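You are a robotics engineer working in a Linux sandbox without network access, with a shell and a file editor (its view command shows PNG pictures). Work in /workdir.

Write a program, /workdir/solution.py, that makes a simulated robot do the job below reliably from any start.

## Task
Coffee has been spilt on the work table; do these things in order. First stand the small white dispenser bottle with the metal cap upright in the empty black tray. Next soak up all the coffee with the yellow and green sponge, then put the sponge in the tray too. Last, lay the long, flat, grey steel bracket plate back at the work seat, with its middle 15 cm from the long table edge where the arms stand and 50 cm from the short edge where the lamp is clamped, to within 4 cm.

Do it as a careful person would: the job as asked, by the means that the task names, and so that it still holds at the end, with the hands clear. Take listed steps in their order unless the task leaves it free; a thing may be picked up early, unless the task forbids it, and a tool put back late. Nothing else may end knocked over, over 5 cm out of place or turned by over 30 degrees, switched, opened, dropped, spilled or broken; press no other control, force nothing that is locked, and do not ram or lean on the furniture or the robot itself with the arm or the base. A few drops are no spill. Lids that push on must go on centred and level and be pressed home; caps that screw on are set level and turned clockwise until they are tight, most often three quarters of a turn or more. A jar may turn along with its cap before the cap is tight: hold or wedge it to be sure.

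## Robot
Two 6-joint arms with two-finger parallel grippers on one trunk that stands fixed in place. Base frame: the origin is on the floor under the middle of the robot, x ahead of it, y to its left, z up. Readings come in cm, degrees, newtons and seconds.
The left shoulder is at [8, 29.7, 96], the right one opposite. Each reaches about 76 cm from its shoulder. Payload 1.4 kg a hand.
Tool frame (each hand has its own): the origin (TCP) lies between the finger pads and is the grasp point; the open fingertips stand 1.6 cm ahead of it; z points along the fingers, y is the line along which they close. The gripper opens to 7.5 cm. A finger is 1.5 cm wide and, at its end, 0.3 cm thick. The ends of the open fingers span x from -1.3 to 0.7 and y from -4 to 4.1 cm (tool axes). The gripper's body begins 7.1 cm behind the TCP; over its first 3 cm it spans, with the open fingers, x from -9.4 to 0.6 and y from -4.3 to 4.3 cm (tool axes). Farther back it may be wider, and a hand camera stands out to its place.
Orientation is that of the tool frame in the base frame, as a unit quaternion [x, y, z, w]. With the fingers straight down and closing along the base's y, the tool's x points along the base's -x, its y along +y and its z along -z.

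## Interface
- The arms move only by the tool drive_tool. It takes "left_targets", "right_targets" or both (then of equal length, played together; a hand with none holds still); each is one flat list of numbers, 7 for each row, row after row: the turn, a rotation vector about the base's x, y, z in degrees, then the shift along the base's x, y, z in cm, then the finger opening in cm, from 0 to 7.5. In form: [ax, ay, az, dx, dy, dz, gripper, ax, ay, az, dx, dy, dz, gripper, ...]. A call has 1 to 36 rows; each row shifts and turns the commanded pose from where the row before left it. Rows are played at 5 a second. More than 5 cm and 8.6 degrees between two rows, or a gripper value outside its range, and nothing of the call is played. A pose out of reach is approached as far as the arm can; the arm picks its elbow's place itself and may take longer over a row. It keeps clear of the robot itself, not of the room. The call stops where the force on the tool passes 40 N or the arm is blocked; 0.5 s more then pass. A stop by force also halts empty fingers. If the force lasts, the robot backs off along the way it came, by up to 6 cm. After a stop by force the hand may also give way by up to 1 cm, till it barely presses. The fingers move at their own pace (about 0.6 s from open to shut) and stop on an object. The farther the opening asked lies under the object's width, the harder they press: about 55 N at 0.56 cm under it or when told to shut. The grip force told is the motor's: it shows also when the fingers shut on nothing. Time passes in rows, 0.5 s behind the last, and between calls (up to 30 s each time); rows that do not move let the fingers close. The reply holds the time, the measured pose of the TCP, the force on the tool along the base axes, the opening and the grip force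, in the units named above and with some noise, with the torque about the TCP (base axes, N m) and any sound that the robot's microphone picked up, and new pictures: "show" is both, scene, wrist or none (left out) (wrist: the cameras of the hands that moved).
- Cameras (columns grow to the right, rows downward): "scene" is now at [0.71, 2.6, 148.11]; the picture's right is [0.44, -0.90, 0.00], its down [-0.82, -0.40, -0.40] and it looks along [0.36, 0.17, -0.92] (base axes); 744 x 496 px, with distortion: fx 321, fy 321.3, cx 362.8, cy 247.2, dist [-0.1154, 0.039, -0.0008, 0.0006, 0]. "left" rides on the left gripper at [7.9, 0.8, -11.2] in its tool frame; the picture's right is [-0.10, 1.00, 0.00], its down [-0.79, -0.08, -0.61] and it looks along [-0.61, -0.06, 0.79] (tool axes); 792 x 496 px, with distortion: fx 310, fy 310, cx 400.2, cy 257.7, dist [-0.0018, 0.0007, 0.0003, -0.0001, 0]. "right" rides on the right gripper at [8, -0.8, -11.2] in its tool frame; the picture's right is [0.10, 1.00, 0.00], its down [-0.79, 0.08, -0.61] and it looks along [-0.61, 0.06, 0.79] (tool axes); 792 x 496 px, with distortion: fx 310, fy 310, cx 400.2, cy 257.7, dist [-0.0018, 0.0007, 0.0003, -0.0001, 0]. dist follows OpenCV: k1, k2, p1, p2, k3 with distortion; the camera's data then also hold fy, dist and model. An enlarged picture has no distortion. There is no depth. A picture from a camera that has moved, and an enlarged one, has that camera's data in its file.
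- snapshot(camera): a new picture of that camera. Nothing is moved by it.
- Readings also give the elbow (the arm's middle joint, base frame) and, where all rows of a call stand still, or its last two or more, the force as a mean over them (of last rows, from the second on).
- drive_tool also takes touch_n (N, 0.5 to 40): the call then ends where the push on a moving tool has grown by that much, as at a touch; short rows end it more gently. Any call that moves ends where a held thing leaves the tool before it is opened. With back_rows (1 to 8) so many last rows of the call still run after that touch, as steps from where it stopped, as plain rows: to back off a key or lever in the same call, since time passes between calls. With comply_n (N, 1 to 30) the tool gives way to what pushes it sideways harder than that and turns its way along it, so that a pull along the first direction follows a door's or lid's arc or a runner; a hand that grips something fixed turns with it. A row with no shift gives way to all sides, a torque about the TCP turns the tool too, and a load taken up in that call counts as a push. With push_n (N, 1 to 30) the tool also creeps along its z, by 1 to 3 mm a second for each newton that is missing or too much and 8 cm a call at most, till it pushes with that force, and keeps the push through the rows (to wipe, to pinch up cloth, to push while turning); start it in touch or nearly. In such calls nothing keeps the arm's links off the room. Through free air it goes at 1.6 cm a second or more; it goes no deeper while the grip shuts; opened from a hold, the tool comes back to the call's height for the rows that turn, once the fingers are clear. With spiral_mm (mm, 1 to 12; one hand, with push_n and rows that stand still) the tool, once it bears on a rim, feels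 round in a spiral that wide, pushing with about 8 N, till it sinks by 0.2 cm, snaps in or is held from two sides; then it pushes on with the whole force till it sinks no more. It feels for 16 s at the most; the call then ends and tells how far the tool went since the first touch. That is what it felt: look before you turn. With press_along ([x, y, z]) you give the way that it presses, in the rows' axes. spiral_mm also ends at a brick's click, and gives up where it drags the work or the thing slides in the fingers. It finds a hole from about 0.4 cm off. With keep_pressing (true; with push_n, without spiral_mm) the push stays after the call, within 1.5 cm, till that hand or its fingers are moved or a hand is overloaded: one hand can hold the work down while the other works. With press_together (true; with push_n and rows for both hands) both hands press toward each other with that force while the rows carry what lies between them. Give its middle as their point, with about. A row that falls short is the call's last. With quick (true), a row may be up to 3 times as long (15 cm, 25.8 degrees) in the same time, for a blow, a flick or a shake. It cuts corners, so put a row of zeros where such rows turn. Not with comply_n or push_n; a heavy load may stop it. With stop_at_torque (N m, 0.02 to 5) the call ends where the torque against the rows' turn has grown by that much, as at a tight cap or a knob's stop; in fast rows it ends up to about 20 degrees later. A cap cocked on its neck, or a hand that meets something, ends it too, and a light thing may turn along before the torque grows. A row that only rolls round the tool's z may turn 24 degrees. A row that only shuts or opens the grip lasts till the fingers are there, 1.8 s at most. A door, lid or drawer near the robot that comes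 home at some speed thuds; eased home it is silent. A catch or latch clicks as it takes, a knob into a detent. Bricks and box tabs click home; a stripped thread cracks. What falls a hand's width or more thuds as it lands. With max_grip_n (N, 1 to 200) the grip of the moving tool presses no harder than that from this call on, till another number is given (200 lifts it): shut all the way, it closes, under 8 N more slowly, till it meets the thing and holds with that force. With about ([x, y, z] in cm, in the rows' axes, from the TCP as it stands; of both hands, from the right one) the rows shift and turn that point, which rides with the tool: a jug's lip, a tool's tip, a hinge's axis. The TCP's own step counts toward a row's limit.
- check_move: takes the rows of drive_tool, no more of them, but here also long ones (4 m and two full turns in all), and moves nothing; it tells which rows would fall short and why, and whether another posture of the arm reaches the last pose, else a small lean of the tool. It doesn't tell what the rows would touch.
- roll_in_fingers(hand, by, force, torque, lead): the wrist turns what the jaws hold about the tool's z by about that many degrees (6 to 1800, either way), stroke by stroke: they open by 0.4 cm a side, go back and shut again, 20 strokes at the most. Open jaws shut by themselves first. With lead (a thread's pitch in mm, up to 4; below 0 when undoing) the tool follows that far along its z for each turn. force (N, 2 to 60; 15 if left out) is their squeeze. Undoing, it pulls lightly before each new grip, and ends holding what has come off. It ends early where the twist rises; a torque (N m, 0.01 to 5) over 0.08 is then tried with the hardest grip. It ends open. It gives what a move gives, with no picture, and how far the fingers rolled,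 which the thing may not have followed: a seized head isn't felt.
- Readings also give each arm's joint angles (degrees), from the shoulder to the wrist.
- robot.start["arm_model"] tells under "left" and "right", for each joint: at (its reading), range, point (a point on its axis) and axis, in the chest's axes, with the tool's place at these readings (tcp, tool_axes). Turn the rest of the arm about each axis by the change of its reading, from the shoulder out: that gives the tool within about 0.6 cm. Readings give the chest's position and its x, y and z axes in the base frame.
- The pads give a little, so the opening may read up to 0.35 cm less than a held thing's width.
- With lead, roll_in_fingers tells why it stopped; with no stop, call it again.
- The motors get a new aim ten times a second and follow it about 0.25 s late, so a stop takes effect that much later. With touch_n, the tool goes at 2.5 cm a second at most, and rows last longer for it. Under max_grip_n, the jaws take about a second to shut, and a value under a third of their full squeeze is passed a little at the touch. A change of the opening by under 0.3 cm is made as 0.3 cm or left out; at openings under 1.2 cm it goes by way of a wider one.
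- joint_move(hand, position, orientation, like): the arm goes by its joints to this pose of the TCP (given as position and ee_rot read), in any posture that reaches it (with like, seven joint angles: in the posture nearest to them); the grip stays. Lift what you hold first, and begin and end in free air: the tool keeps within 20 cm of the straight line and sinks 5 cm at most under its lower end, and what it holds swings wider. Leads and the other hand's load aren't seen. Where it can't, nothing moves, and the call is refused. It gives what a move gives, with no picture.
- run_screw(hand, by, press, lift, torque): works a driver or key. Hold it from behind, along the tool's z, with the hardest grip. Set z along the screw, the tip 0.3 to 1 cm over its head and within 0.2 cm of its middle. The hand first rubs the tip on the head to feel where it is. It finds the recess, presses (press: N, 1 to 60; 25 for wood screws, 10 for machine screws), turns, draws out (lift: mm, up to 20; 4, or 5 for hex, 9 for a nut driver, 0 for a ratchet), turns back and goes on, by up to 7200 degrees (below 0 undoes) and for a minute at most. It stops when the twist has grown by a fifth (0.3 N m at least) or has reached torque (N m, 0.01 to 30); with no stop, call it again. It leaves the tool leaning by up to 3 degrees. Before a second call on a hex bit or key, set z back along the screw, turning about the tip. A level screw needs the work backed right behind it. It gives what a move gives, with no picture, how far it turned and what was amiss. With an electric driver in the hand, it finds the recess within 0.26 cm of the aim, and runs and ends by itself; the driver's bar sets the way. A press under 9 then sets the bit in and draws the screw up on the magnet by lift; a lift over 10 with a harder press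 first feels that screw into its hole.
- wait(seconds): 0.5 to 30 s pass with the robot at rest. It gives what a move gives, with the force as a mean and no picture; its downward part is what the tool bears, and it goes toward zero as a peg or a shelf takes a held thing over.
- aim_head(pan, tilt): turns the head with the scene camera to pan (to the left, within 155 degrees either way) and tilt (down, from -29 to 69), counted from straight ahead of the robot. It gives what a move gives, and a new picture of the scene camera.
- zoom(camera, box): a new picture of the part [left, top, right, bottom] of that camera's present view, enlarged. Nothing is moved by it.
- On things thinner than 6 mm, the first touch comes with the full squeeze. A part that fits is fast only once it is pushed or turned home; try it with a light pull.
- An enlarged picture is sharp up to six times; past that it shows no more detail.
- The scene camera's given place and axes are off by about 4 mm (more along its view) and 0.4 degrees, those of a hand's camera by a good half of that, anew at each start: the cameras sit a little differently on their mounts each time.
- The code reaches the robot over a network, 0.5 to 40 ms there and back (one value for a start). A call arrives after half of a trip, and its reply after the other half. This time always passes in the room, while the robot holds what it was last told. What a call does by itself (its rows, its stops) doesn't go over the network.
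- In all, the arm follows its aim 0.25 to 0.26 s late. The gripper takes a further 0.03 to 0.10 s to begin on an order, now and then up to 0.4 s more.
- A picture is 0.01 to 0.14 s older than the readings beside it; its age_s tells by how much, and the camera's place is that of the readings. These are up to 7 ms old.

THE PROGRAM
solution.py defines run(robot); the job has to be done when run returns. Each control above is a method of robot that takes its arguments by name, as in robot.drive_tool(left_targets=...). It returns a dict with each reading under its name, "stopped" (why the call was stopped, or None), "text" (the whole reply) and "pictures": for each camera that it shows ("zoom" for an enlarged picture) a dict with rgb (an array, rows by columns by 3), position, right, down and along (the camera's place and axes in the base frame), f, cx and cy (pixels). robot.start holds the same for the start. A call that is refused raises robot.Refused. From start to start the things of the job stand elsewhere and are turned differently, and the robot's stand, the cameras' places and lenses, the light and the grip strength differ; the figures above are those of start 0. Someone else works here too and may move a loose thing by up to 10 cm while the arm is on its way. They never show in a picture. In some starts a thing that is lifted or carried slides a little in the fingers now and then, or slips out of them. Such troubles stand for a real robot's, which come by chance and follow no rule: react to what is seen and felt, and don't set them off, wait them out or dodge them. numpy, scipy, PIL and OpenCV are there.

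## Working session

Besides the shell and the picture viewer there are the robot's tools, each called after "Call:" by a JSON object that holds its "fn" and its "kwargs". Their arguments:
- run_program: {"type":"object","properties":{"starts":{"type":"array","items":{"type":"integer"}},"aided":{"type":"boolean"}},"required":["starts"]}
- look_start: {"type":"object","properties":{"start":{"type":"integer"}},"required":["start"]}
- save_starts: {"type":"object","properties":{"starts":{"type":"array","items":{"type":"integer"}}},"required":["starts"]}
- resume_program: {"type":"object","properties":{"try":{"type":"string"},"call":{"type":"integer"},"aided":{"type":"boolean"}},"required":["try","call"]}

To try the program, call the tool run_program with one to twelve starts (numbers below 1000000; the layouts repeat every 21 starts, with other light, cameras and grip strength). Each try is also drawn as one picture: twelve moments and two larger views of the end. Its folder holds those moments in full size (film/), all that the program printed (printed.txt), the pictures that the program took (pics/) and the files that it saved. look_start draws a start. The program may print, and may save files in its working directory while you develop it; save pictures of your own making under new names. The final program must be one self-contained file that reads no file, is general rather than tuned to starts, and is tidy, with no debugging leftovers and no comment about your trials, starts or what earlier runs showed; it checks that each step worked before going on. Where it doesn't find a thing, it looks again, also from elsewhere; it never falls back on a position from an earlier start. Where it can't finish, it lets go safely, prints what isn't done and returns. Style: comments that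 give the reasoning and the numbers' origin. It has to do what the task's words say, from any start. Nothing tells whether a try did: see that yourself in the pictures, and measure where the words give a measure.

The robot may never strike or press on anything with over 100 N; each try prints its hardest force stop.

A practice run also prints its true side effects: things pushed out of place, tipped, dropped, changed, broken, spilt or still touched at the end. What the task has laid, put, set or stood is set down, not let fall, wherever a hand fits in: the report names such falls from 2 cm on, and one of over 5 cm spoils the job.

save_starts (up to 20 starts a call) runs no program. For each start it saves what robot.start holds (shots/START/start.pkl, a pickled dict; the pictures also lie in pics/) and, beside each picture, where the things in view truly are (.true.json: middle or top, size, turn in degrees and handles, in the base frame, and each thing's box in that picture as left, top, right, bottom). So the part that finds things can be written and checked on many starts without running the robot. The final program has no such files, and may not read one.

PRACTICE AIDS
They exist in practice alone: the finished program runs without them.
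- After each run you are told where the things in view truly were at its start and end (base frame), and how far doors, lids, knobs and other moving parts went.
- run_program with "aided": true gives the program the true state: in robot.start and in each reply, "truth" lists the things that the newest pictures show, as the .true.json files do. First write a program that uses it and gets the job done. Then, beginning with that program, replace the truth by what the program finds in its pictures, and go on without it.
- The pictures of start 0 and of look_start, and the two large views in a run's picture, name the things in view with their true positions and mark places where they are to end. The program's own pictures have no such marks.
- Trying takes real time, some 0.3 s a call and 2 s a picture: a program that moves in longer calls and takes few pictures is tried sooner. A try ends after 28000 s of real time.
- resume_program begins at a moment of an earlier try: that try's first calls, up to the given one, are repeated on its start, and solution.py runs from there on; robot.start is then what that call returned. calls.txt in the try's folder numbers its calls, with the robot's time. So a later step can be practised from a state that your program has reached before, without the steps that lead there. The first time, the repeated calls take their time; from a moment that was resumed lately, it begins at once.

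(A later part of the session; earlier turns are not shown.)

View /workdir/v/m0.png

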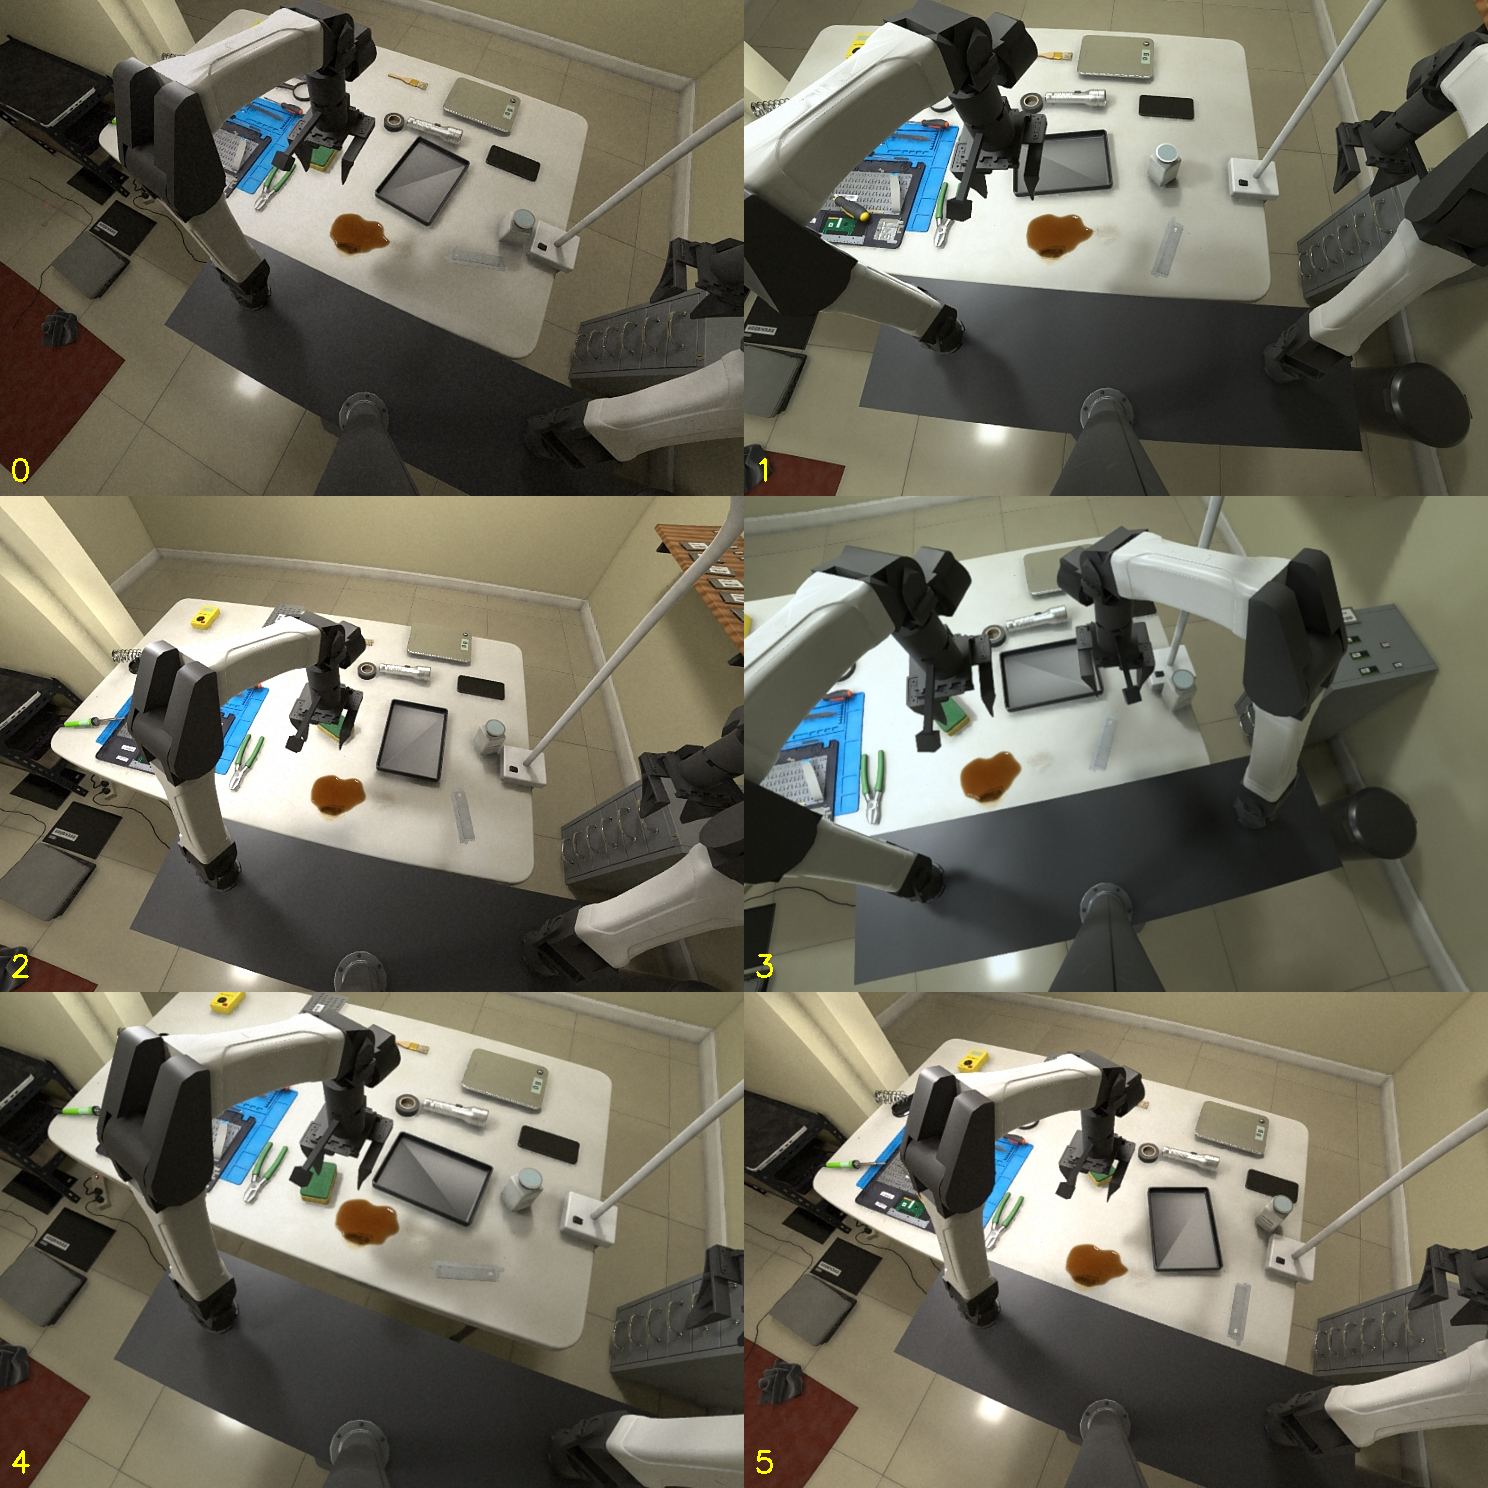

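View /workdir/v/m6.png

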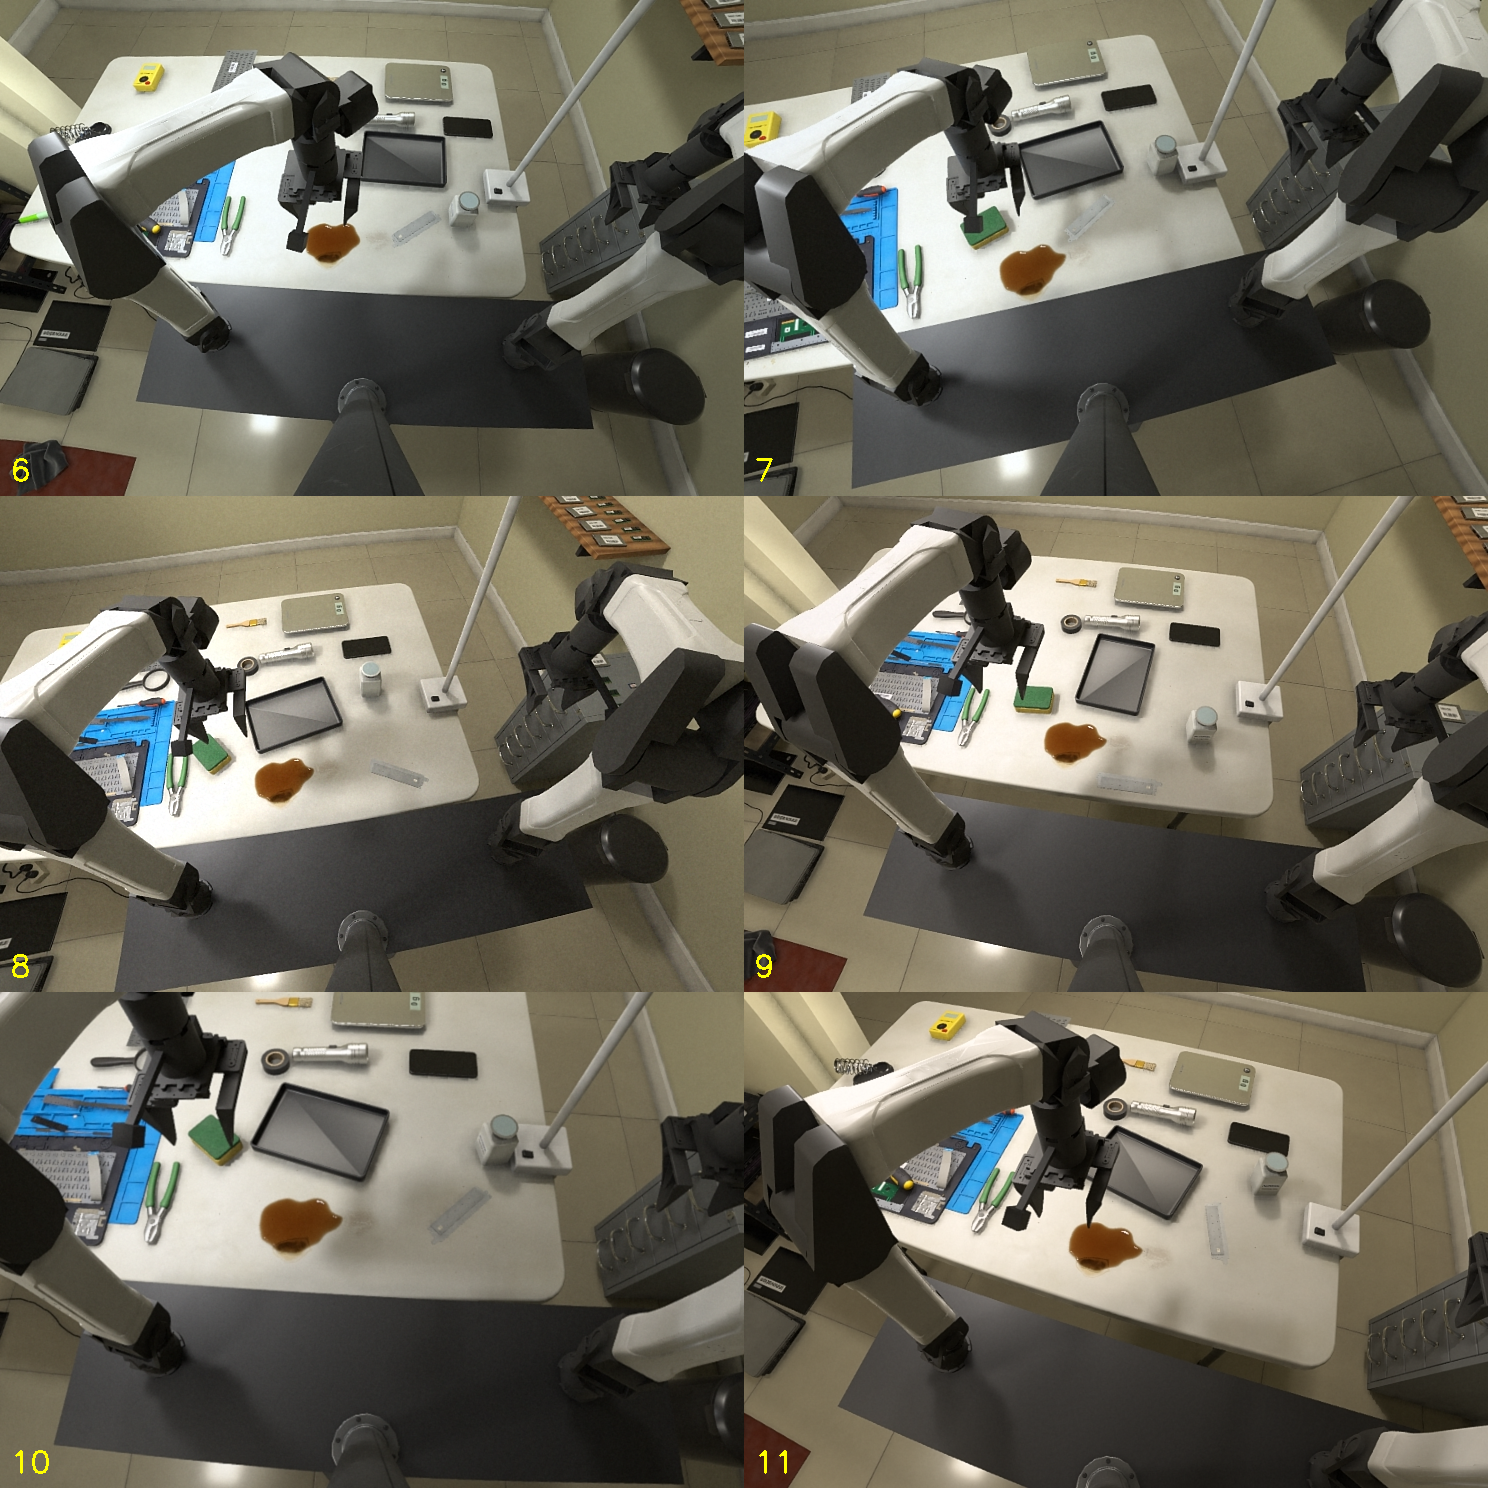

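```bash
cd /workdir; cat > solution.py <<'EOF'
import numpy as np, pickle
def proj(p, X):
    d=np.asarray(X,float)-p['position']; x=d@p['right']/(d@p['along']); y=d@p['down']/(d@p['along'])
    k1,k2,p1,p2,k3=p['dist']; r2=x*x+y*y; s=1+k1*r2+k2*r2*r2
    return p['cx']+p['f']*x*s, p['cy']+p['fy']*y*s
def show(r,h):
    print(r['time_s'],r[h+'_position'],r[h+'_ee_rot'],r[h+'_force'],r[h+'_joint angles'],r['stopped'])
def run(robot):
    s=robot.start
    print(s.keys()); print(s.get('truth'))
    show(s,'left')
    for i in range(3):
        r=robot.drive_tool(left_targets=[0,0,0,0,0,0,7.5]); show(r,'left')
    r=robot.drive_tool(left_targets=[0,0,0,-0.5,4,1,7.5]*8); show(r,'left'); print(r['text']); print(r.keys())
    r=robot.wait(seconds=1); show(r,'left')
    r=robot.aim_head(pan=0,tilt=58); p=r['pictures']['scene']; print(r['text'])
    for t in r['truth']['things'] if isinstance(r['truth'],dict) else r['truth']:
        if t['name'] in ('alcohol dispenser','sponge','steel bracket','lamp switch','stained table front'):
            u,v=proj(p,t.get('centre',t.get('top')))
            z=robot.zoom(camera='scene',box=[int(u-60),int(v-40),int(u+60),int(v+40)])
            q=z['pictures']['zoom']; print(t['name'],z['time_s'],{k:(v if k!='rgb' else v.shape) for k,v in q.items()})
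    z=robot.zoom(camera='scene',box=[100,50,600,350]); q=z['pictures']['zoom']; print({k:(v if k!='rgb' else v.shape) for k,v in q.items()})
    z=robot.zoom(camera='scene',box=[200,50,400,350]); q=z['pictures']['zoom']; print({k:(v if k!='rgb' else v.shape) for k,v in q.items()})
    r=robot.aim_head(pan=-10,tilt=15)
    print(robot.check_move(left_targets=[0,0,0,40,-30,-30,7.5]))
    r=robot.snapshot(camera='left')
    z=robot.zoom(camera='left',box=[300,150,500,300]); q=z['pictures']['zoom']; print({k:(v if k!='rgb' else v.shape) for k,v in q.items()})
EOF
```

```text
(no output)
```

Call:
{"fn": "run_program", "kwargs": {"starts": [0], "aided": true}}

```text
start 0: the program crashed; ended at 7 s after 7 calls; force stops 0; side effects: none; picture: runs/003_start0/film.png
truly, at the start (base frame, cm): alcohol dispenser middle [48.8, -15.7, 79.6], turned 11.0 degrees; parts tray top [54.4, 10.7, 75.4], turned -8.0 degrees; sponge middle [49.4, 39.6, 76.6]; steel bracket middle [38.4, -9.6, 75.1], turned -165.0 degrees; stained table front top [30.0, 17.0, 75.0], turned -90.0 degrees; lamp switch middle [47.5, -23.6, 78.2], turned to 12.0 degrees (shut -12.0, open 12.0); pliers middle [34.9, 47.8, 75.8], turned -178.0 degrees; black parts tray middle [54.4, 10.7, 76.1], turned -8.0 degrees; keyboard flat lead middle [36.7, 59.6, 77.7], turned to -0.1 degrees (shut -25.0, open 150.0); keyboard flat lead end middle [42.0, 61.4, 78.3], turned to -0.0 degrees (shut -25.0, open 150.0)
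truly, at the end (base frame, cm): alcohol dispenser middle [48.8, -15.7, 79.6], turned 11.0 degrees; parts tray top [54.4, 10.7, 75.4], turned -8.0 degrees; sponge middle [49.4, 39.6, 76.6]; steel bracket middle [38.4, -9.6, 75.1], turned -165.0 degrees; stained table front top [30.0, 17.0, 75.0], turned -90.0 degrees; lamp switch middle [47.5, -23.6, 78.2], turned to 12.0 degrees (shut -12.0, open 12.0); pliers middle [34.9, 47.8, 75.8], turned -178.0 degrees; keyboard flat lead middle [36.7, 59.6, 77.7], turned to -0.1 degrees (shut -25.0, open 150.0); keyboard flat lead end middle [42.0, 61.4, 78.3], turned to -0.0 degrees (shut -25.0, open 150.0); big flat screwdriver middle [36.3, 76.0, 77.0], turned 65.0 degrees; laptop top case middle [37.1, 74.0, 75.6], turned -90.0 degrees
truly, parts that move: lamp switch turns from -12 (shut) to 12 (open) degrees: 12 at the start, 12 to 12 on the way, 12 at the end; keyboard flat lead turns from -25 (shut) to 150 (open) degrees: -0.1 at the start, -0.1 to -0.1 on the way, -0.1 at the end; keyboard flat lead end turns from -25 (shut) to 150 (open) degrees: -0 at the start, -0 to -0 on the way, -0 at the end
22.8, 4.4, 0.0, 87.6, 87.6, 89.7, -22.7]
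left_elbow: [9.71, 31.59, 122.3]
left hand out of reach, approached as far as the arm can: row 5 (row 5: joint 4 at its end (1 is at the shoulder); short by 4.2 cm and 0.0 degrees)
right_position: [37.17, -45.42, 93.07]
right_ee_rot: [0.001, 1.0, 0.003, -0.011]
right_force: [0.4, 0.3, 0.0]
right_moment: [0.0, 0.03, -0.01]
right_width: 7.51
right_gripper_force: 0.0
right_joint angles: [-23.4, 27.5, 0.0, 81.8, 72.0, 90.2, -23.3]
right_elbow: [19.0, -35.62, 119.39]
left joints allow a turn about the tool's z of: [100.0, -150.0]
chest position: [0.0, -0.01, 96.01]
chest axes: [[1.0, 0.0, 0.0], [0.0, 1.0, 0.0], [0.0, 0.0, 1.0]]
head pan, tilt: [26.0, 66.7]
dict_keys(['stopped', 'text', 'time_s', 'left_position', 'left_ee_rot', 'left_force', 'left_moment', 'left_width', 'left_gripper_force', 'left_joint angles', 'left_elbow', 'left hand out of reach, approached as far as the arm can', 'right_position', 'right_ee_rot', 'right_force', 'right_moment', 'right_width', 'right_gripper_force', 'right_joint angles', 'right_elbow', "left joints allow a turn about the tool's z of", 'chest position', 'chest axes', 'head pan, tilt', 'truth', 'pictures'])
5.4 [28.25, 41.13, 103.37] [-0.001, 1.0, -0.001, 0.004] [-0.1, -0.9, -1.4] [-22.8, 4.4, 0.0, 87.6, 87.6, 89.7, -22.7] None
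time_s: 6.7
left_position: [28.25, 41.13, 103.37]
left_ee_rot: [-0.001, 1.0, -0.001, 0.004]
left_force: [-1.2, -0.6, -1.1]
left_moment: [0.05, 0.0, 0.03]
left_width: 7.51
left_gripper_force: 0.0
left_joint angles: [-22.8, 4.5, 0.0, 87.6, 87.6, 89.7, -22.7]
left_elbow: [9.71, 31.59, 122.3]
right_position: [37.16, -45.43, 93.07]
right_ee_rot: [0.001, 1.0, 0.003, -0.011]
right_force: [0.9, 0.6, -0.5]
right_moment: [0.01, 0.0, 0.0]
right_width: 7.51
right_gripper_force: 0.0
right_joint angles: [-23.4, 27.5, 0.0, 81.8, 72.0, 90.2, -23.3]
right_elbow: [19.0, -35.62, 119.39]
chest position: [0.0, -0.01, 96.01]
chest axes: [[1.0, 0.0, 0.0], [0.0, 1.0, 0.0], [0.0, 0.0, 1.0]]
head pan, tilt: [-0.1, 58.0]
Traceback (most recent call last):
  File "solution.py", line 21, in run
    q=z['pictures']['zoom']; print(t['name'],z['time_s'],{k:(v if k!='rgb' else v.shape) for k,v in q.items()})
                                             ~^^^^^^^^^^
KeyError: 'time_s'
```

```bash
cd /workdir; ls runs/003_start0 runs/003_start0/pics; head -c 600 runs/003_start0/printed.txt; echo; grep -n "^[0-9]" runs/003_start0/printed.txt; cat runs/003_start0/calls.txt; sed -i "s/t\['name'\],z\['time_s'\]/t['name'],list(z.keys())/" solution.py; sed -i 's/\[0,0,0,-0.5,4,1,7.5\]\*8/[0,0,0,-1.5,4,0,7.5]*8/; s/print(r\[.text.\])//' solution.py; sed -i 's/; ;/;/; s/; $//' solution.py; cat solution.py
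```

```text
runs/003_start0:
calls.txt
film
film.png
pics
printed.txt
solution.py

runs/003_start0/pics:
000_left.json
000_left.png
000_right.json
000_right.png
000_scene.json
000_scene.png
007_scene.json
007_scene.png
008_zoom.json
008_zoom.png
dict_keys(['stopped', 'text', 'time_s', 'left_position', 'left_ee_rot', 'left_force', 'left_moment', 'left_width', 'left_gripper_force', 'left_joint angles', 'left_elbow', 'right_position', 'right_ee_rot', 'right_force', 'right_moment', 'right_width', 'right_gripper_force', 'right_joint angles', 'right_elbow', 'chest position', 'chest axes', 'head pan, tilt', 'truth', 'pictures', 'arm_model'])
[{'name': 'alcohol dispenser', 'centre': [48.8, -15.7, 79.6], 'size': [5.6, 5.6, 9.2], 'yaw': 11.0, 'tilt': 0, 'foot_top_z': [75.0, 84.2]}, {'name': 'parts tray', 'top': [54.4, 10.7, 75.4], 'size': [22.4
3:0.0 [30.33, 25.16, 99.76] [-0.001, 1.0, -0.004, 0.001] [0.1, 0.3, -0.7] [9.3, 4.1, 0.0, 96.4, 79.4, 89.6, 9.4] None
4:0.8 [30.33, 25.18, 99.76] [-0.001, 1.0, -0.004, 0.001] [0.9, 0.5, 0.7] [9.2, 4.1, 0.0, 96.4, 79.4, 89.5, 9.4] None
5:1.5 [30.33, 25.18, 99.76] [-0.001, 1.0, -0.004, 0.001] [0.0, -0.4, -0.4] [9.2, 4.1, 0.0, 96.4, 79.4, 89.5, 9.4] None
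6:2.3 [30.33, 25.18, 99.76] [-0.001, 1.0, -0.004, 0.001] [-0.3, -0.1, -1.0] [9.2, 4.1, 0.0, 96.4, 79.4, 89.5, 9.4] None
7:3.8 [28.26, 41.14, 103.37] [-0.002, 1.0, -0.001, 0.004] [1.3, -0.3, -0.1] [-22.8, 4.4, 0.0, 87.6, 87.6, 89.7, -22.7] None
31:5.4 [28.25, 41.13, 103.37] [-0.001, 1.0, -0.001, 0.004] [-0.1, -0.9, -1.4] [-22.8, 4.4, 0.0, 87.6, 87.6, 89.7, -22.7] None
1 0.8 s drive_tool
2 1.5 s drive_tool
3 2.3 s drive_tool
4 3.8 s drive_tool
5 5.4 s wait
6 6.7 s aim_head
7 6.8 s zoom
import numpy as np, pickle
def proj(p, X):
    d=np.asarray(X,float)-p['position']; x=d@p['right']/(d@p['along']); y=d@p['down']/(d@p['along'])
    k1,k2,p1,p2,k3=p['dist']; r2=x*x+y*y; s=1+k1*r2+k2*r2*r2
    return p['cx']+p['f']*x*s, p['cy']+p['fy']*y*s
def show(r,h):
    print(r['time_s'],r[h+'_position'],r[h+'_ee_rot'],r[h+'_force'],r[h+'_joint angles'],r['stopped'])
def run(robot):
    s=robot.start
    print(s.keys()); print(s.get('truth'))
    show(s,'left')
    for i in range(3):
        r=robot.drive_tool(left_targets=[0,0,0,0,0,0,7.5]); show(r,'left')
    r=robot.drive_tool(left_targets=[0,0,0,-1.5,4,0,7.5]*8); show(r,'left'); print(r.keys())
    r=robot.wait(seconds=1); show(r,'left')
    r=robot.aim_head(pan=0,tilt=58); p=r['pictures']['scene']
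    for t in r['truth']['things'] if isinstance(r['truth'],dict) else r['truth']:
        if t['name'] in ('alcohol dispenser','sponge','steel bracket','lamp switch','stained table front'):
            u,v=proj(p,t.get('centre',t.get('top')))
            z=robot.zoom(camera='scene',box=[int(u-60),int(v-40),int(u+60),int(v+40)])
            q=z['pictures']['zoom']; print(t['name'],list(z.keys()),{k:(v if k!='rgb' else v.shape) for k,v in q.items()})
    z=robot.zoom(camera='scene',box=[100,50,600,350]); q=z['pictures']['zoom']; print({k:(v if k!='rgb' else v.shape) for k,v in q.items()})
    z=robot.zoom(camera='scene',box=[200,50,400,350]); q=z['pictures']['zoom']; print({k:(v if k!='rgb' else v.shape) for k,v in q.items()})
    r=robot.aim_head(pan=-10,tilt=15)
    print(robot.check_move(left_targets=[0,0,0,40,-30,-30,7.5]))
    r=robot.snapshot(camera='left')
    z=robot.zoom(camera='left',box=[300,150,500,300]); q=z['pictures']['zoom']; print({k:(v if k!='rgb' else v.shape) for k,v in q.items()})
```

Call:
{"fn": "run_program", "kwargs": {"starts": [0], "aided": true}}

```text
start 0: the program ran to its end; ended at 9 s after 17 calls; force stops 0; side effects: none; picture: runs/004_start0/film.png
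truly, at the start (base frame, cm): alcohol dispenser middle [48.8, -15.7, 79.6], turned 11.0 degrees; parts tray top [54.4, 10.7, 75.4], turned -8.0 degrees; sponge middle [49.4, 39.6, 76.6]; steel bracket middle [38.4, -9.6, 75.1], turned -165.0 degrees; stained table front top [30.0, 17.0, 75.0], turned -90.0 degrees; lamp switch middle [47.5, -23.6, 78.2], turned to 12.0 degrees (shut -12.0, open 12.0); pliers middle [34.9, 47.8, 75.8], turned -178.0 degrees; black parts tray middle [54.4, 10.7, 76.1], turned -8.0 degrees; keyboard flat lead middle [36.7, 59.6, 77.7], turned to -0.1 degrees (shut -25.0, open 150.0); keyboard flat lead end middle [42.0, 61.4, 78.3], turned to -0.0 degrees (shut -25.0, open 150.0)
truly, at the end (base frame, cm): alcohol dispenser middle [48.8, -15.7, 79.6], turned 11.0 degrees; parts tray top [54.4, 10.7, 75.4], turned -8.0 degrees; sponge middle [49.4, 39.6, 76.6]; steel bracket middle [38.4, -9.6, 75.1], turned -165.0 degrees; stained table front top [30.0, 17.0, 75.0], turned -90.0 degrees; lamp switch middle [47.5, -23.6, 78.2], turned to 12.0 degrees (shut -12.0, open 12.0); keyboard flat lead middle [36.7, 59.6, 77.7], turned to -0.1 degrees (shut -25.0, open 150.0); pliers middle [34.9, 47.8, 75.8], turned -178.0 degrees; keyboard flat lead end middle [42.0, 61.4, 78.3], turned to -0.0 degrees (shut -25.0, open 150.0); big flat screwdriver middle [36.3, 76.0, 77.0], turned 65.0 degrees; laptop top case middle [37.1, 74.0, 75.6], turned -90.0 degrees; new laptop keyboard middle [40.2, 74.3, 75.6], turned -90.0 degrees; silicone repair mat middle [45.7, 73.3, 75.4], turned -90.0 degrees; steel pry tool middle [50.4, 70.6, 75.4], turned -92.0 degrees
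truly, parts that move: lamp switch turns from -12 (shut) to 12 (open) degrees: 12 at the start, 12 to 12 on the way, 12 at the end; keyboard flat lead turns from -25 (shut) to 150 (open) degrees: -0.1 at the start, -0.1 to -0.1 on the way, -0.1 at the end; keyboard flat lead end turns from -25 (shut) to 150 (open) degrees: -0 at the start, -0 to -0 on the way, -0 at the end
ure; short by 4.4 cm and 0.0 degrees; no clear posture reaches the last pose from here; it does with the tool turned by [0.0, -15.0, 0.0] degrees about the base axes)", 'truth': [{'name': 'alcohol dispenser', 'centre': [48.8, -15.7, 79.6], 'size': [5.6, 5.6, 9.2], 'yaw': 11.0, 'tilt': 0, 'foot_top_z': [75.0, 84.2]}, {'name': 'parts tray', 'top': [54.4, 10.7, 75.4], 'size': [22.4, 15.4], 'yaw': -8.0}, {'name': 'sponge', 'centre': [49.4, 39.6, 76.6], 'corners': [[53.9, 36.7, 76.7], [53.8, 42.7, 75.3], [44.9, 42.5, 75.3], [45.0, 36.5, 75.3]], 'top_z': 78.2}, {'name': 'steel bracket', 'centre': [38.4, -9.6, 75.1], 'size': [4.0, 15.4, 0.3], 'yaw': -165.0, 'tilt': 0, 'foot_top_z': [75.0, 75.3]}, {'name': 'stained table front', 'top': [30.0, 17.0, 75.0], 'size': [28.0, 18.0], 'yaw': -90.0}, {'name': 'lamp switch', 'centre': [47.5, -23.6, 78.2], 'handles': [[47.5, -23.6, 78.6]], 'moves': 'turns', 'axis': [1.0, 0.0, 0.0], 'pivot': [47.5, -23.5, 78.0], 'now': 12.0, 'shut_open': [-12.0, 12.0]}, {'name': 'keyboard flat lead', 'centre': [36.7, 59.6, 77.7], 'moves': 'turns', 'axis': [-0.02, -1.0, 0.0], 'pivot': [34.3, 60.1, 75.8], 'now': -0.1, 'shut_open': [-25.0, 150.0]}, {'name': 'pliers', 'centre': [34.9, 47.8, 75.8], 'size': [17.3, 4.0, 1.6], 'yaw': -178.0, 'tilt': 1, 'foot_top_z': [74.8, 76.7], 'handles': [[39.0, 47.1, 75.7]]}, {'name': 'keyboard flat lead end', 'centre': [42.0, 61.4, 78.3], 'moves': 'turns',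 'axis': [0.42, -0.91, 0.0], 'pivot': [39.4, 60.2, 78.6], 'now': -0.0, 'shut_open': [-25.0, 150.0]}, {'name': 'big flat screwdriver', 'centre': [36.3, 76.0, 77.0], 'size': [23.3, 3.4, 3.3], 'yaw': 65.0, 'tilt': 17, 'foot_top_z': [74.1, 79.9]}, {'name': 'laptop top case', 'centre': [37.1, 74.0, 75.6], 'size': [35.4, 24.0, 0.9], 'yaw': -90.0, 'tilt': 0, 'foot_top_z': [75.2, 76.1]}, {'name': 'new laptop keyboard', 'centre': [40.2, 74.3, 75.6], 'size': [31.0, 13.0, 0.7], 'yaw': -90.0, 'tilt': 0, 'foot_top_z': [75.2, 75.9]}, {'name': 'silicone repair mat', 'centre': [45.7, 73.3, 75.4], 'size': [45.4, 31.6, 0.8], 'yaw': -90.0, 'tilt': 0, 'foot_top_z': [75.0, 75.8]}, {'name': 'steel pry tool', 'centre': [50.4, 70.6, 75.4], 'size': [18.3, 0.8, 0.3], 'yaw': -92.0, 'tilt': 0, 'foot_top_z': [75.2, 75.5]}], 'pictures': {}}
{'position': array([ 10.49,  58.03, 110.67]), 'right': array([0.0938, 0.9956, 0.003 ]), 'down': array([ 0.7891, -0.0762,  0.6095]), 'along': array([ 0.607 , -0.0548, -0.7928]), 'f': 1028.9, 'cx': 396.6, 'cy': 357.8, 'age_s': 0.022, 'rgb': (498, 792, 3)}
```

```bash
cd /workdir; ls runs/004_start0/pics | grep png; cut -c1-420 runs/004_start0/printed.txt | tail -n +7; cat runs/004_start0/calls.txt | tr '\n' ';'; python3 -c "
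import cv2,glob,numpy as np
fs=sorted(glob.glob('runs/004_start0/pics/*.png'))[3:]
ims=[cv2.resize(cv2.imread(f),(744,496)) for f in fs]
print(fs)
sel=[ims[i] for i in (1,2,3,4,5,8)]
cv2.imwrite('v/a.png',np.vstack([np.hstack(sel[i:i+2]) for i in (0,2,4)]))
"
```

```text
000_left.png
000_right.png
000_scene.png
007_scene.png
008_zoom.png
009_zoom.png
010_zoom.png
011_zoom.png
012_zoom.png
013_zoom.png
014_zoom.png
015_scene.png
017_left.png
018_zoom.png
4.4 [18.4, 57.29, 99.54] [-0.002, 1.0, 0.002, -0.001] [-2.3, -5.5, -3.9] [-58.3, 10.6, 0.0, 89.5, 79.8, 90.2, -58.1] None
dict_keys(['stopped', 'text', 'time_s', 'left_position', 'left_ee_rot', 'left_force', 'left_moment', 'left_width', 'left_gripper_force', 'left_joint angles', 'left_elbow', 'right_position', 'right_ee_rot', 'right_force', 'right_moment', 'right_width', 'right_gripper_force', 'right_joint angles', 'right_elbow', "left joints allow a turn about the tool's z of", 'chest position', 'chest axes', 'head pan, tilt', 'truth',
6.0 [18.41, 57.32, 99.54] [-0.002, 1.0, 0.003, -0.001] [-1.1, -3.7, -2.6] [-58.3, 10.6, 0.0, 89.5, 79.7, 90.2, -58.1] None
alcohol dispenser ['stopped', 'text', '6.09 times; it has an f, cx and cy of its own', 'truth', 'pictures'] {'position': array([ 2.3600e+00, -1.0000e-02,  1.4909e+02]), 'right': array([-0.0012, -1.    ,  0.    ]), 'down': array([-0.8478,  0.001 , -0.5302]), 'along': array([ 5.302e-01, -6.000e-04, -8.478e-01]), 'f': 1955.6, 'cx': 4.8, 'cy': 313.1, 'age_s': 0.025, 'rgb': (500, 744, 3)}
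sponge ['stopped', 'text', '5.75 times; it has an f, cx and cy of its own', 'truth', 'pictures'] {'position': array([ 2.3600e+00, -1.0000e-02,  1.4909e+02]), 'right': array([-0.0013, -1.    ,  0.    ]), 'down': array([-0.8478,  0.0011, -0.5303]), 'along': array([ 5.303e-01, -7.000e-04, -8.478e-01]), 'f': 1847.2, 'cx': 1236.3, 'cy': 280.7, 'age_s': 0.042, 'rgb': (500, 744, 3)}
steel bracket ['stopped', 'text', '6.11 times; it has an f, cx and cy of its own', 'truth', 'pictures'] {'position': array([ 2.3600e+00, -1.0000e-02,  1.4909e+02]), 'right': array([-0.0013, -1.    ,  0.    ]), 'down': array([-0.8478,  0.0011, -0.5303]), 'along': array([ 5.303e-01, -7.000e-04, -8.478e-01]), 'f': 1961.3, 'cx': 140.0, 'cy': 40.1, 'age_s': 0.035, 'rgb': (500, 744, 3)}
stained table front ['stopped', 'text', '5.99 times; it has an f, cx and cy of its own', 'truth', 'pictures'] {'position': array([ 2.3600e+00, -1.0000e-02,  1.4909e+02]), 'right': array([-0.0013, -1.    ,  0.    ]), 'down': array([-0.8478,  0.0011, -0.5303]), 'along': array([ 5.303e-01, -7.000e-04, -8.478e-01]), 'f': 1921.7, 'cx': 808.8, 'cy': -147.9, 'age_s': 0.028, 'rgb': (500, 744, 3)}
lamp switch ['stopped', 'text', '6.01 times; it has an f, cx and cy of its own', 'truth', 'pictures'] {'position': array([ 2.3600e+00, -1.0000e-02,  1.4909e+02]), 'right': array([-0.0013, -1.    ,  0.    ]), 'down': array([-0.8478,  0.0011, -0.5303]), 'along': array([ 5.303e-01, -7.000e-04, -8.478e-01]), 'f': 1930.1, 'cx': -169.8, 'cy': 269.2, 'age_s': 0.045, 'rgb': (500, 744, 3)}
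{'position': array([ 2.3600e+00, -1.0000e-02,  1.4909e+02]), 'right': array([-0.0013, -1.    ,  0.    ]), 'down': array([-0.8478,  0.0011, -0.5303]), 'along': array([ 5.303e-01, -7.000e-04, -8.478e-01]), 'f': 439.2, 'cx': 392.6, 'cy': 320.8, 'age_s': 0.029, 'rgb': (500, 744, 3)}
{'position': array([ 2.3600e+00, -1.0000e-02,  1.4909e+02]), 'right': array([-0.0013, -1.    ,  0.    ]), 'down': array([-0.8478,  0.0011, -0.5303]), 'along': array([ 5.303e-01, -7.000e-04, -8.478e-01]), 'f': 506.3, 'cx': 478.4, 'cy': 331.2, 'age_s': 0.045, 'rgb': (500, 744, 3)}
{'stopped': None, 'text': "left hand would fall short: row 1 (row 1: the arm can't take that pose from this posture; short by 4.4 cm and 0.0 degrees; no clear posture reaches the last pose from here; it does with the tool turned by [0.0, -15.0, 0.0] degrees about the base axes)", 'left hand would fall short': "row 1 (row 1: the arm can't take that pose from this posture; short by 4.4 cm and 0.0 degrees; no clear post
{'position': array([ 10.49,  58.03, 110.67]), 'right': array([0.0938, 0.9956, 0.003 ]), 'down': array([ 0.7891, -0.0762,  0.6095]), 'along': array([ 0.607 , -0.0548, -0.7928]), 'f': 1028.9, 'cx': 396.6, 'cy': 357.8, 'age_s': 0.022, 'rgb': (498, 792, 3)}
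1 0.8 s drive_tool;2 1.5 s drive_tool;3 2.3 s drive_tool;4 4.4 s drive_tool;5 6.0 s wait;6 7.3 s aim_head;7 7.4 s zoom;8 7.4 s zoom;9 7.5 s zoom;10 7.5 s zoom;11 7.6 s zoom;12 7.6 s zoom;13 7.7 s zoom;14 9.2 s aim_head;15 9.3 s check_move;16 9.3 s snapshot;17 9.4 s zoom;['runs/004_start0/pics/007_scene.png', 'runs/004_start0/pics/008_zoom.png', 'runs/004_start0/pics/009_zoom.png', 'runs/004_start0/pics/010_zoom.png', 'runs/004_start0/pics/011_zoom.png', 'runs/004_start0/pics/012_zoom.png', 'runs/004_start0/pics/013_zoom.png', 'runs/004_start0/pics/014_zoom.png', 'runs/004_start0/pics/015_scene.png', 'runs/004_start0/pics/017_left.png', 'runs/004_start0/pics/018_zoom.png']
```

View /workdir/v/a.png

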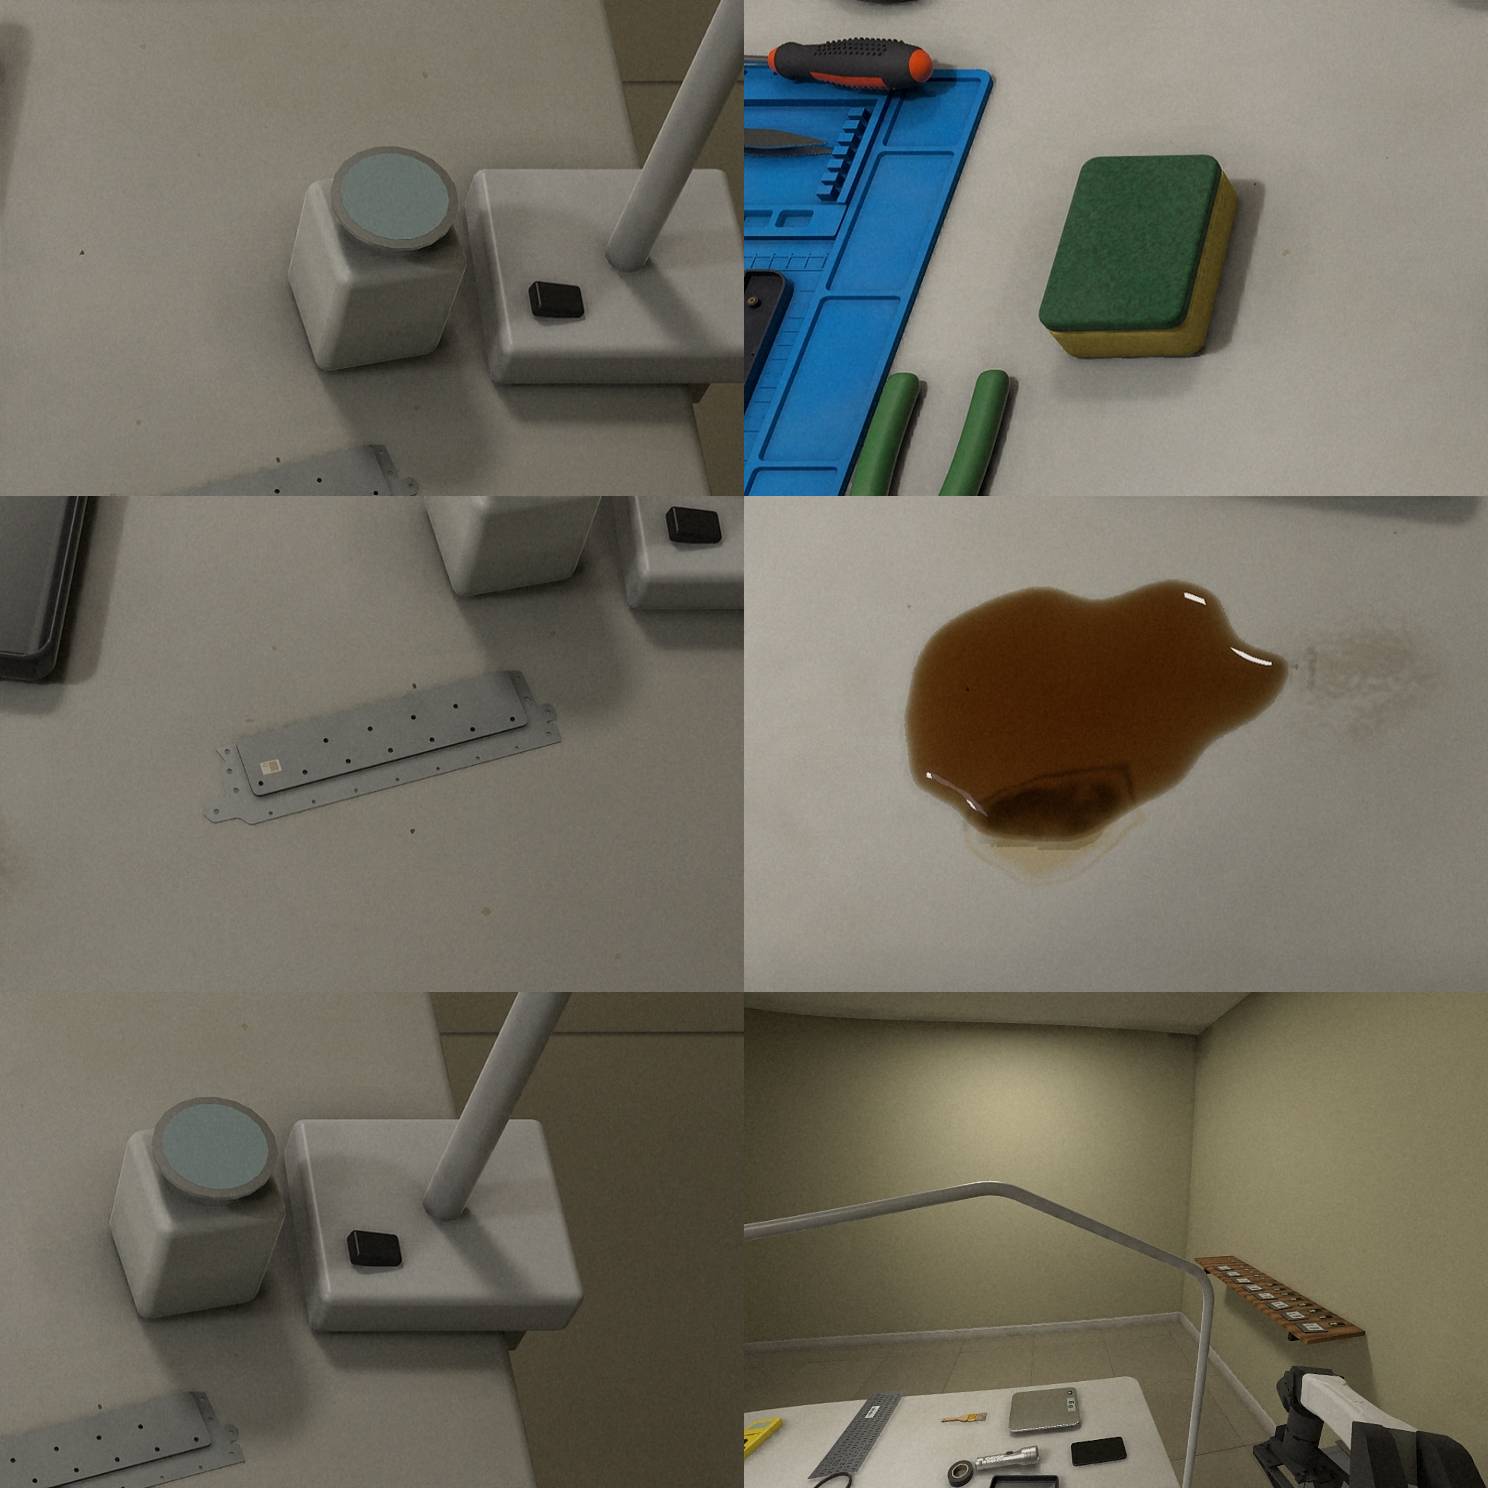

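```bash
cd /workdir
cat > geo.py <<'EOF'
import numpy as np, cv2, json, pickle
def load(path):
    p=json.load(open(path[:-4]+'.json')); p={k:(np.array(v,float) if isinstance(v,list) else v) for k,v in p.items()}
    p['rgb']=cv2.imread(path)[:,:,::-1].copy(); return p
def ray(p,u,v):
    K=np.array([[p['f'],0,p['cx']],[0,p.get('fy',p['f']),p['cy']],[0,0,1.]])
    x,y=cv2.undistortPointsIter(np.array([[[u,v]]],float),K,np.array(p.get('dist',np.zeros(5)),float),None,None,(3,50,1e-9))[0,0]
    return x*p['right']+y*p['down']+p['along']
def hit(p,u,v,val,ax=2):
    d=ray(p,u,v); return p['position']+d*(val-p['position'][ax])/d[ax]
def tri(obs):
    A=np.zeros((3,3));b=np.zeros(3)
    for p,u,v in obs:
        d=ray(p,u,v); d/=np.linalg.norm(d); M=np.eye(3)-np.outer(d,d); A+=M;b+=M@p['position']
    return np.linalg.solve(A,b)
def truth(s):
    T={}
    for c in ['scene','left','right']:
        for t in json.load(open(f'shots/{s}/pics/000_{c}.true.json'))['things']: T[t['name']]=t
    return T
EOF
python3 -c "
from geo import *
p=load('shots/0/pics/000_scene.png')
print('left base',hit(p,255,298,30,1), 'trunk base', hit(p,363,412,0,1))
for z in (75,80,86): print(z,[hit(p,u,v,z).round(1) for u,v in ((165,323),(250,238),(500,357),(330,424))])
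print('table',[hit(p,u,v,75).round(1) for u,v in ((400,304),(500,352),(545,315),(580,170),(570,105),(420,62),(300,25),(110,120))])
p=load('shots/1/pics/000_scene.png')
for z in (75,80,86): print(z,[hit(p,u,v,z).round(1) for u,v in ((116,405),(616,450),(160,281),(560,308))])
for s in range(21):
    c=np.array(truth(s)['sponge']['corners']); d=c[0]-c[3]; print(s,round(np.degrees(np.arctan2(d[1],d[0]))),end='; ')
"
python3 - <<'EOF'
import cv2,numpy as np
a=cv2.imread('/workdir/shots/3/pics/000_scene.png')[20:300,120:480]; b=cv2.imread('/workdir/shots/1/pics/000_scene.png')[0:280,384:744]
g=lambda x:cv2.resize((255*(x/255.)**0.6).astype(np.uint8),None,fx=2,fy=2,interpolation=cv2.INTER_CUBIC)
cv2.imwrite('/workdir/v/a.png',np.hstack([g(a),g(b)]))
EOF
```

```text
left base [ 5.55388042 30.         83.42521826] trunk base [-4.53600193  0.         74.31246687]
75 [array([-8.8, 49.8, 75. ]), array([18.7, 43.4, 75. ]), array([ 18.6, -22.7,  75. ]), array([-9.6,  5.1, 75. ])]
80 [array([-8.2, 46.5, 80. ]), array([17.5, 40.6, 80. ]), array([ 17.3, -20.9,  80. ]), array([-8.9,  4.9, 80. ])]
86 [array([-7.4, 42.7, 86. ]), array([16. , 37.3, 86. ]), array([ 15.9, -18.9,  86. ]), array([-8.1,  4.7, 86. ])]
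table [array([20. ,  2.4, 75. ]), array([ 19.6, -22.3,  75. ]), array([ 32.3, -29.8,  75. ]), array([ 79.2, -30. ,  75. ]), array([105.1, -22.7,  75. ]), array([100.7,  29.3,  75. ]), array([101.5,  78.6,  75. ]), array([ 33.4, 110.9,  75. ])]
75 [array([-9.2, 49.9, 75. ]), array([ -9., -50.,  75.]), array([17.3, 47.6, 75. ]), array([ 18.7, -41.2,  75. ])]
80 [array([-8.5, 46.5, 80. ]), array([ -8.3, -46.5,  80. ]), array([16.2, 44.4, 80. ]), array([ 17.5, -38.3,  80. ])]
86 [array([-7.6, 42.5, 86. ]), array([ -7.5, -42.4,  86. ]), array([14.9, 40.5, 86. ]), array([ 16. , -34.9,  86. ])]
0 1; 1 77; 2 64; 3 32; 4 10; 5 52; 6 21; 7 20; 8 38; 9 4; 10 51; 11 27; 12 72; 13 18; 14 50; 15 63; 16 23; 17 59; 18 59; 19 86; 20 25; 
```

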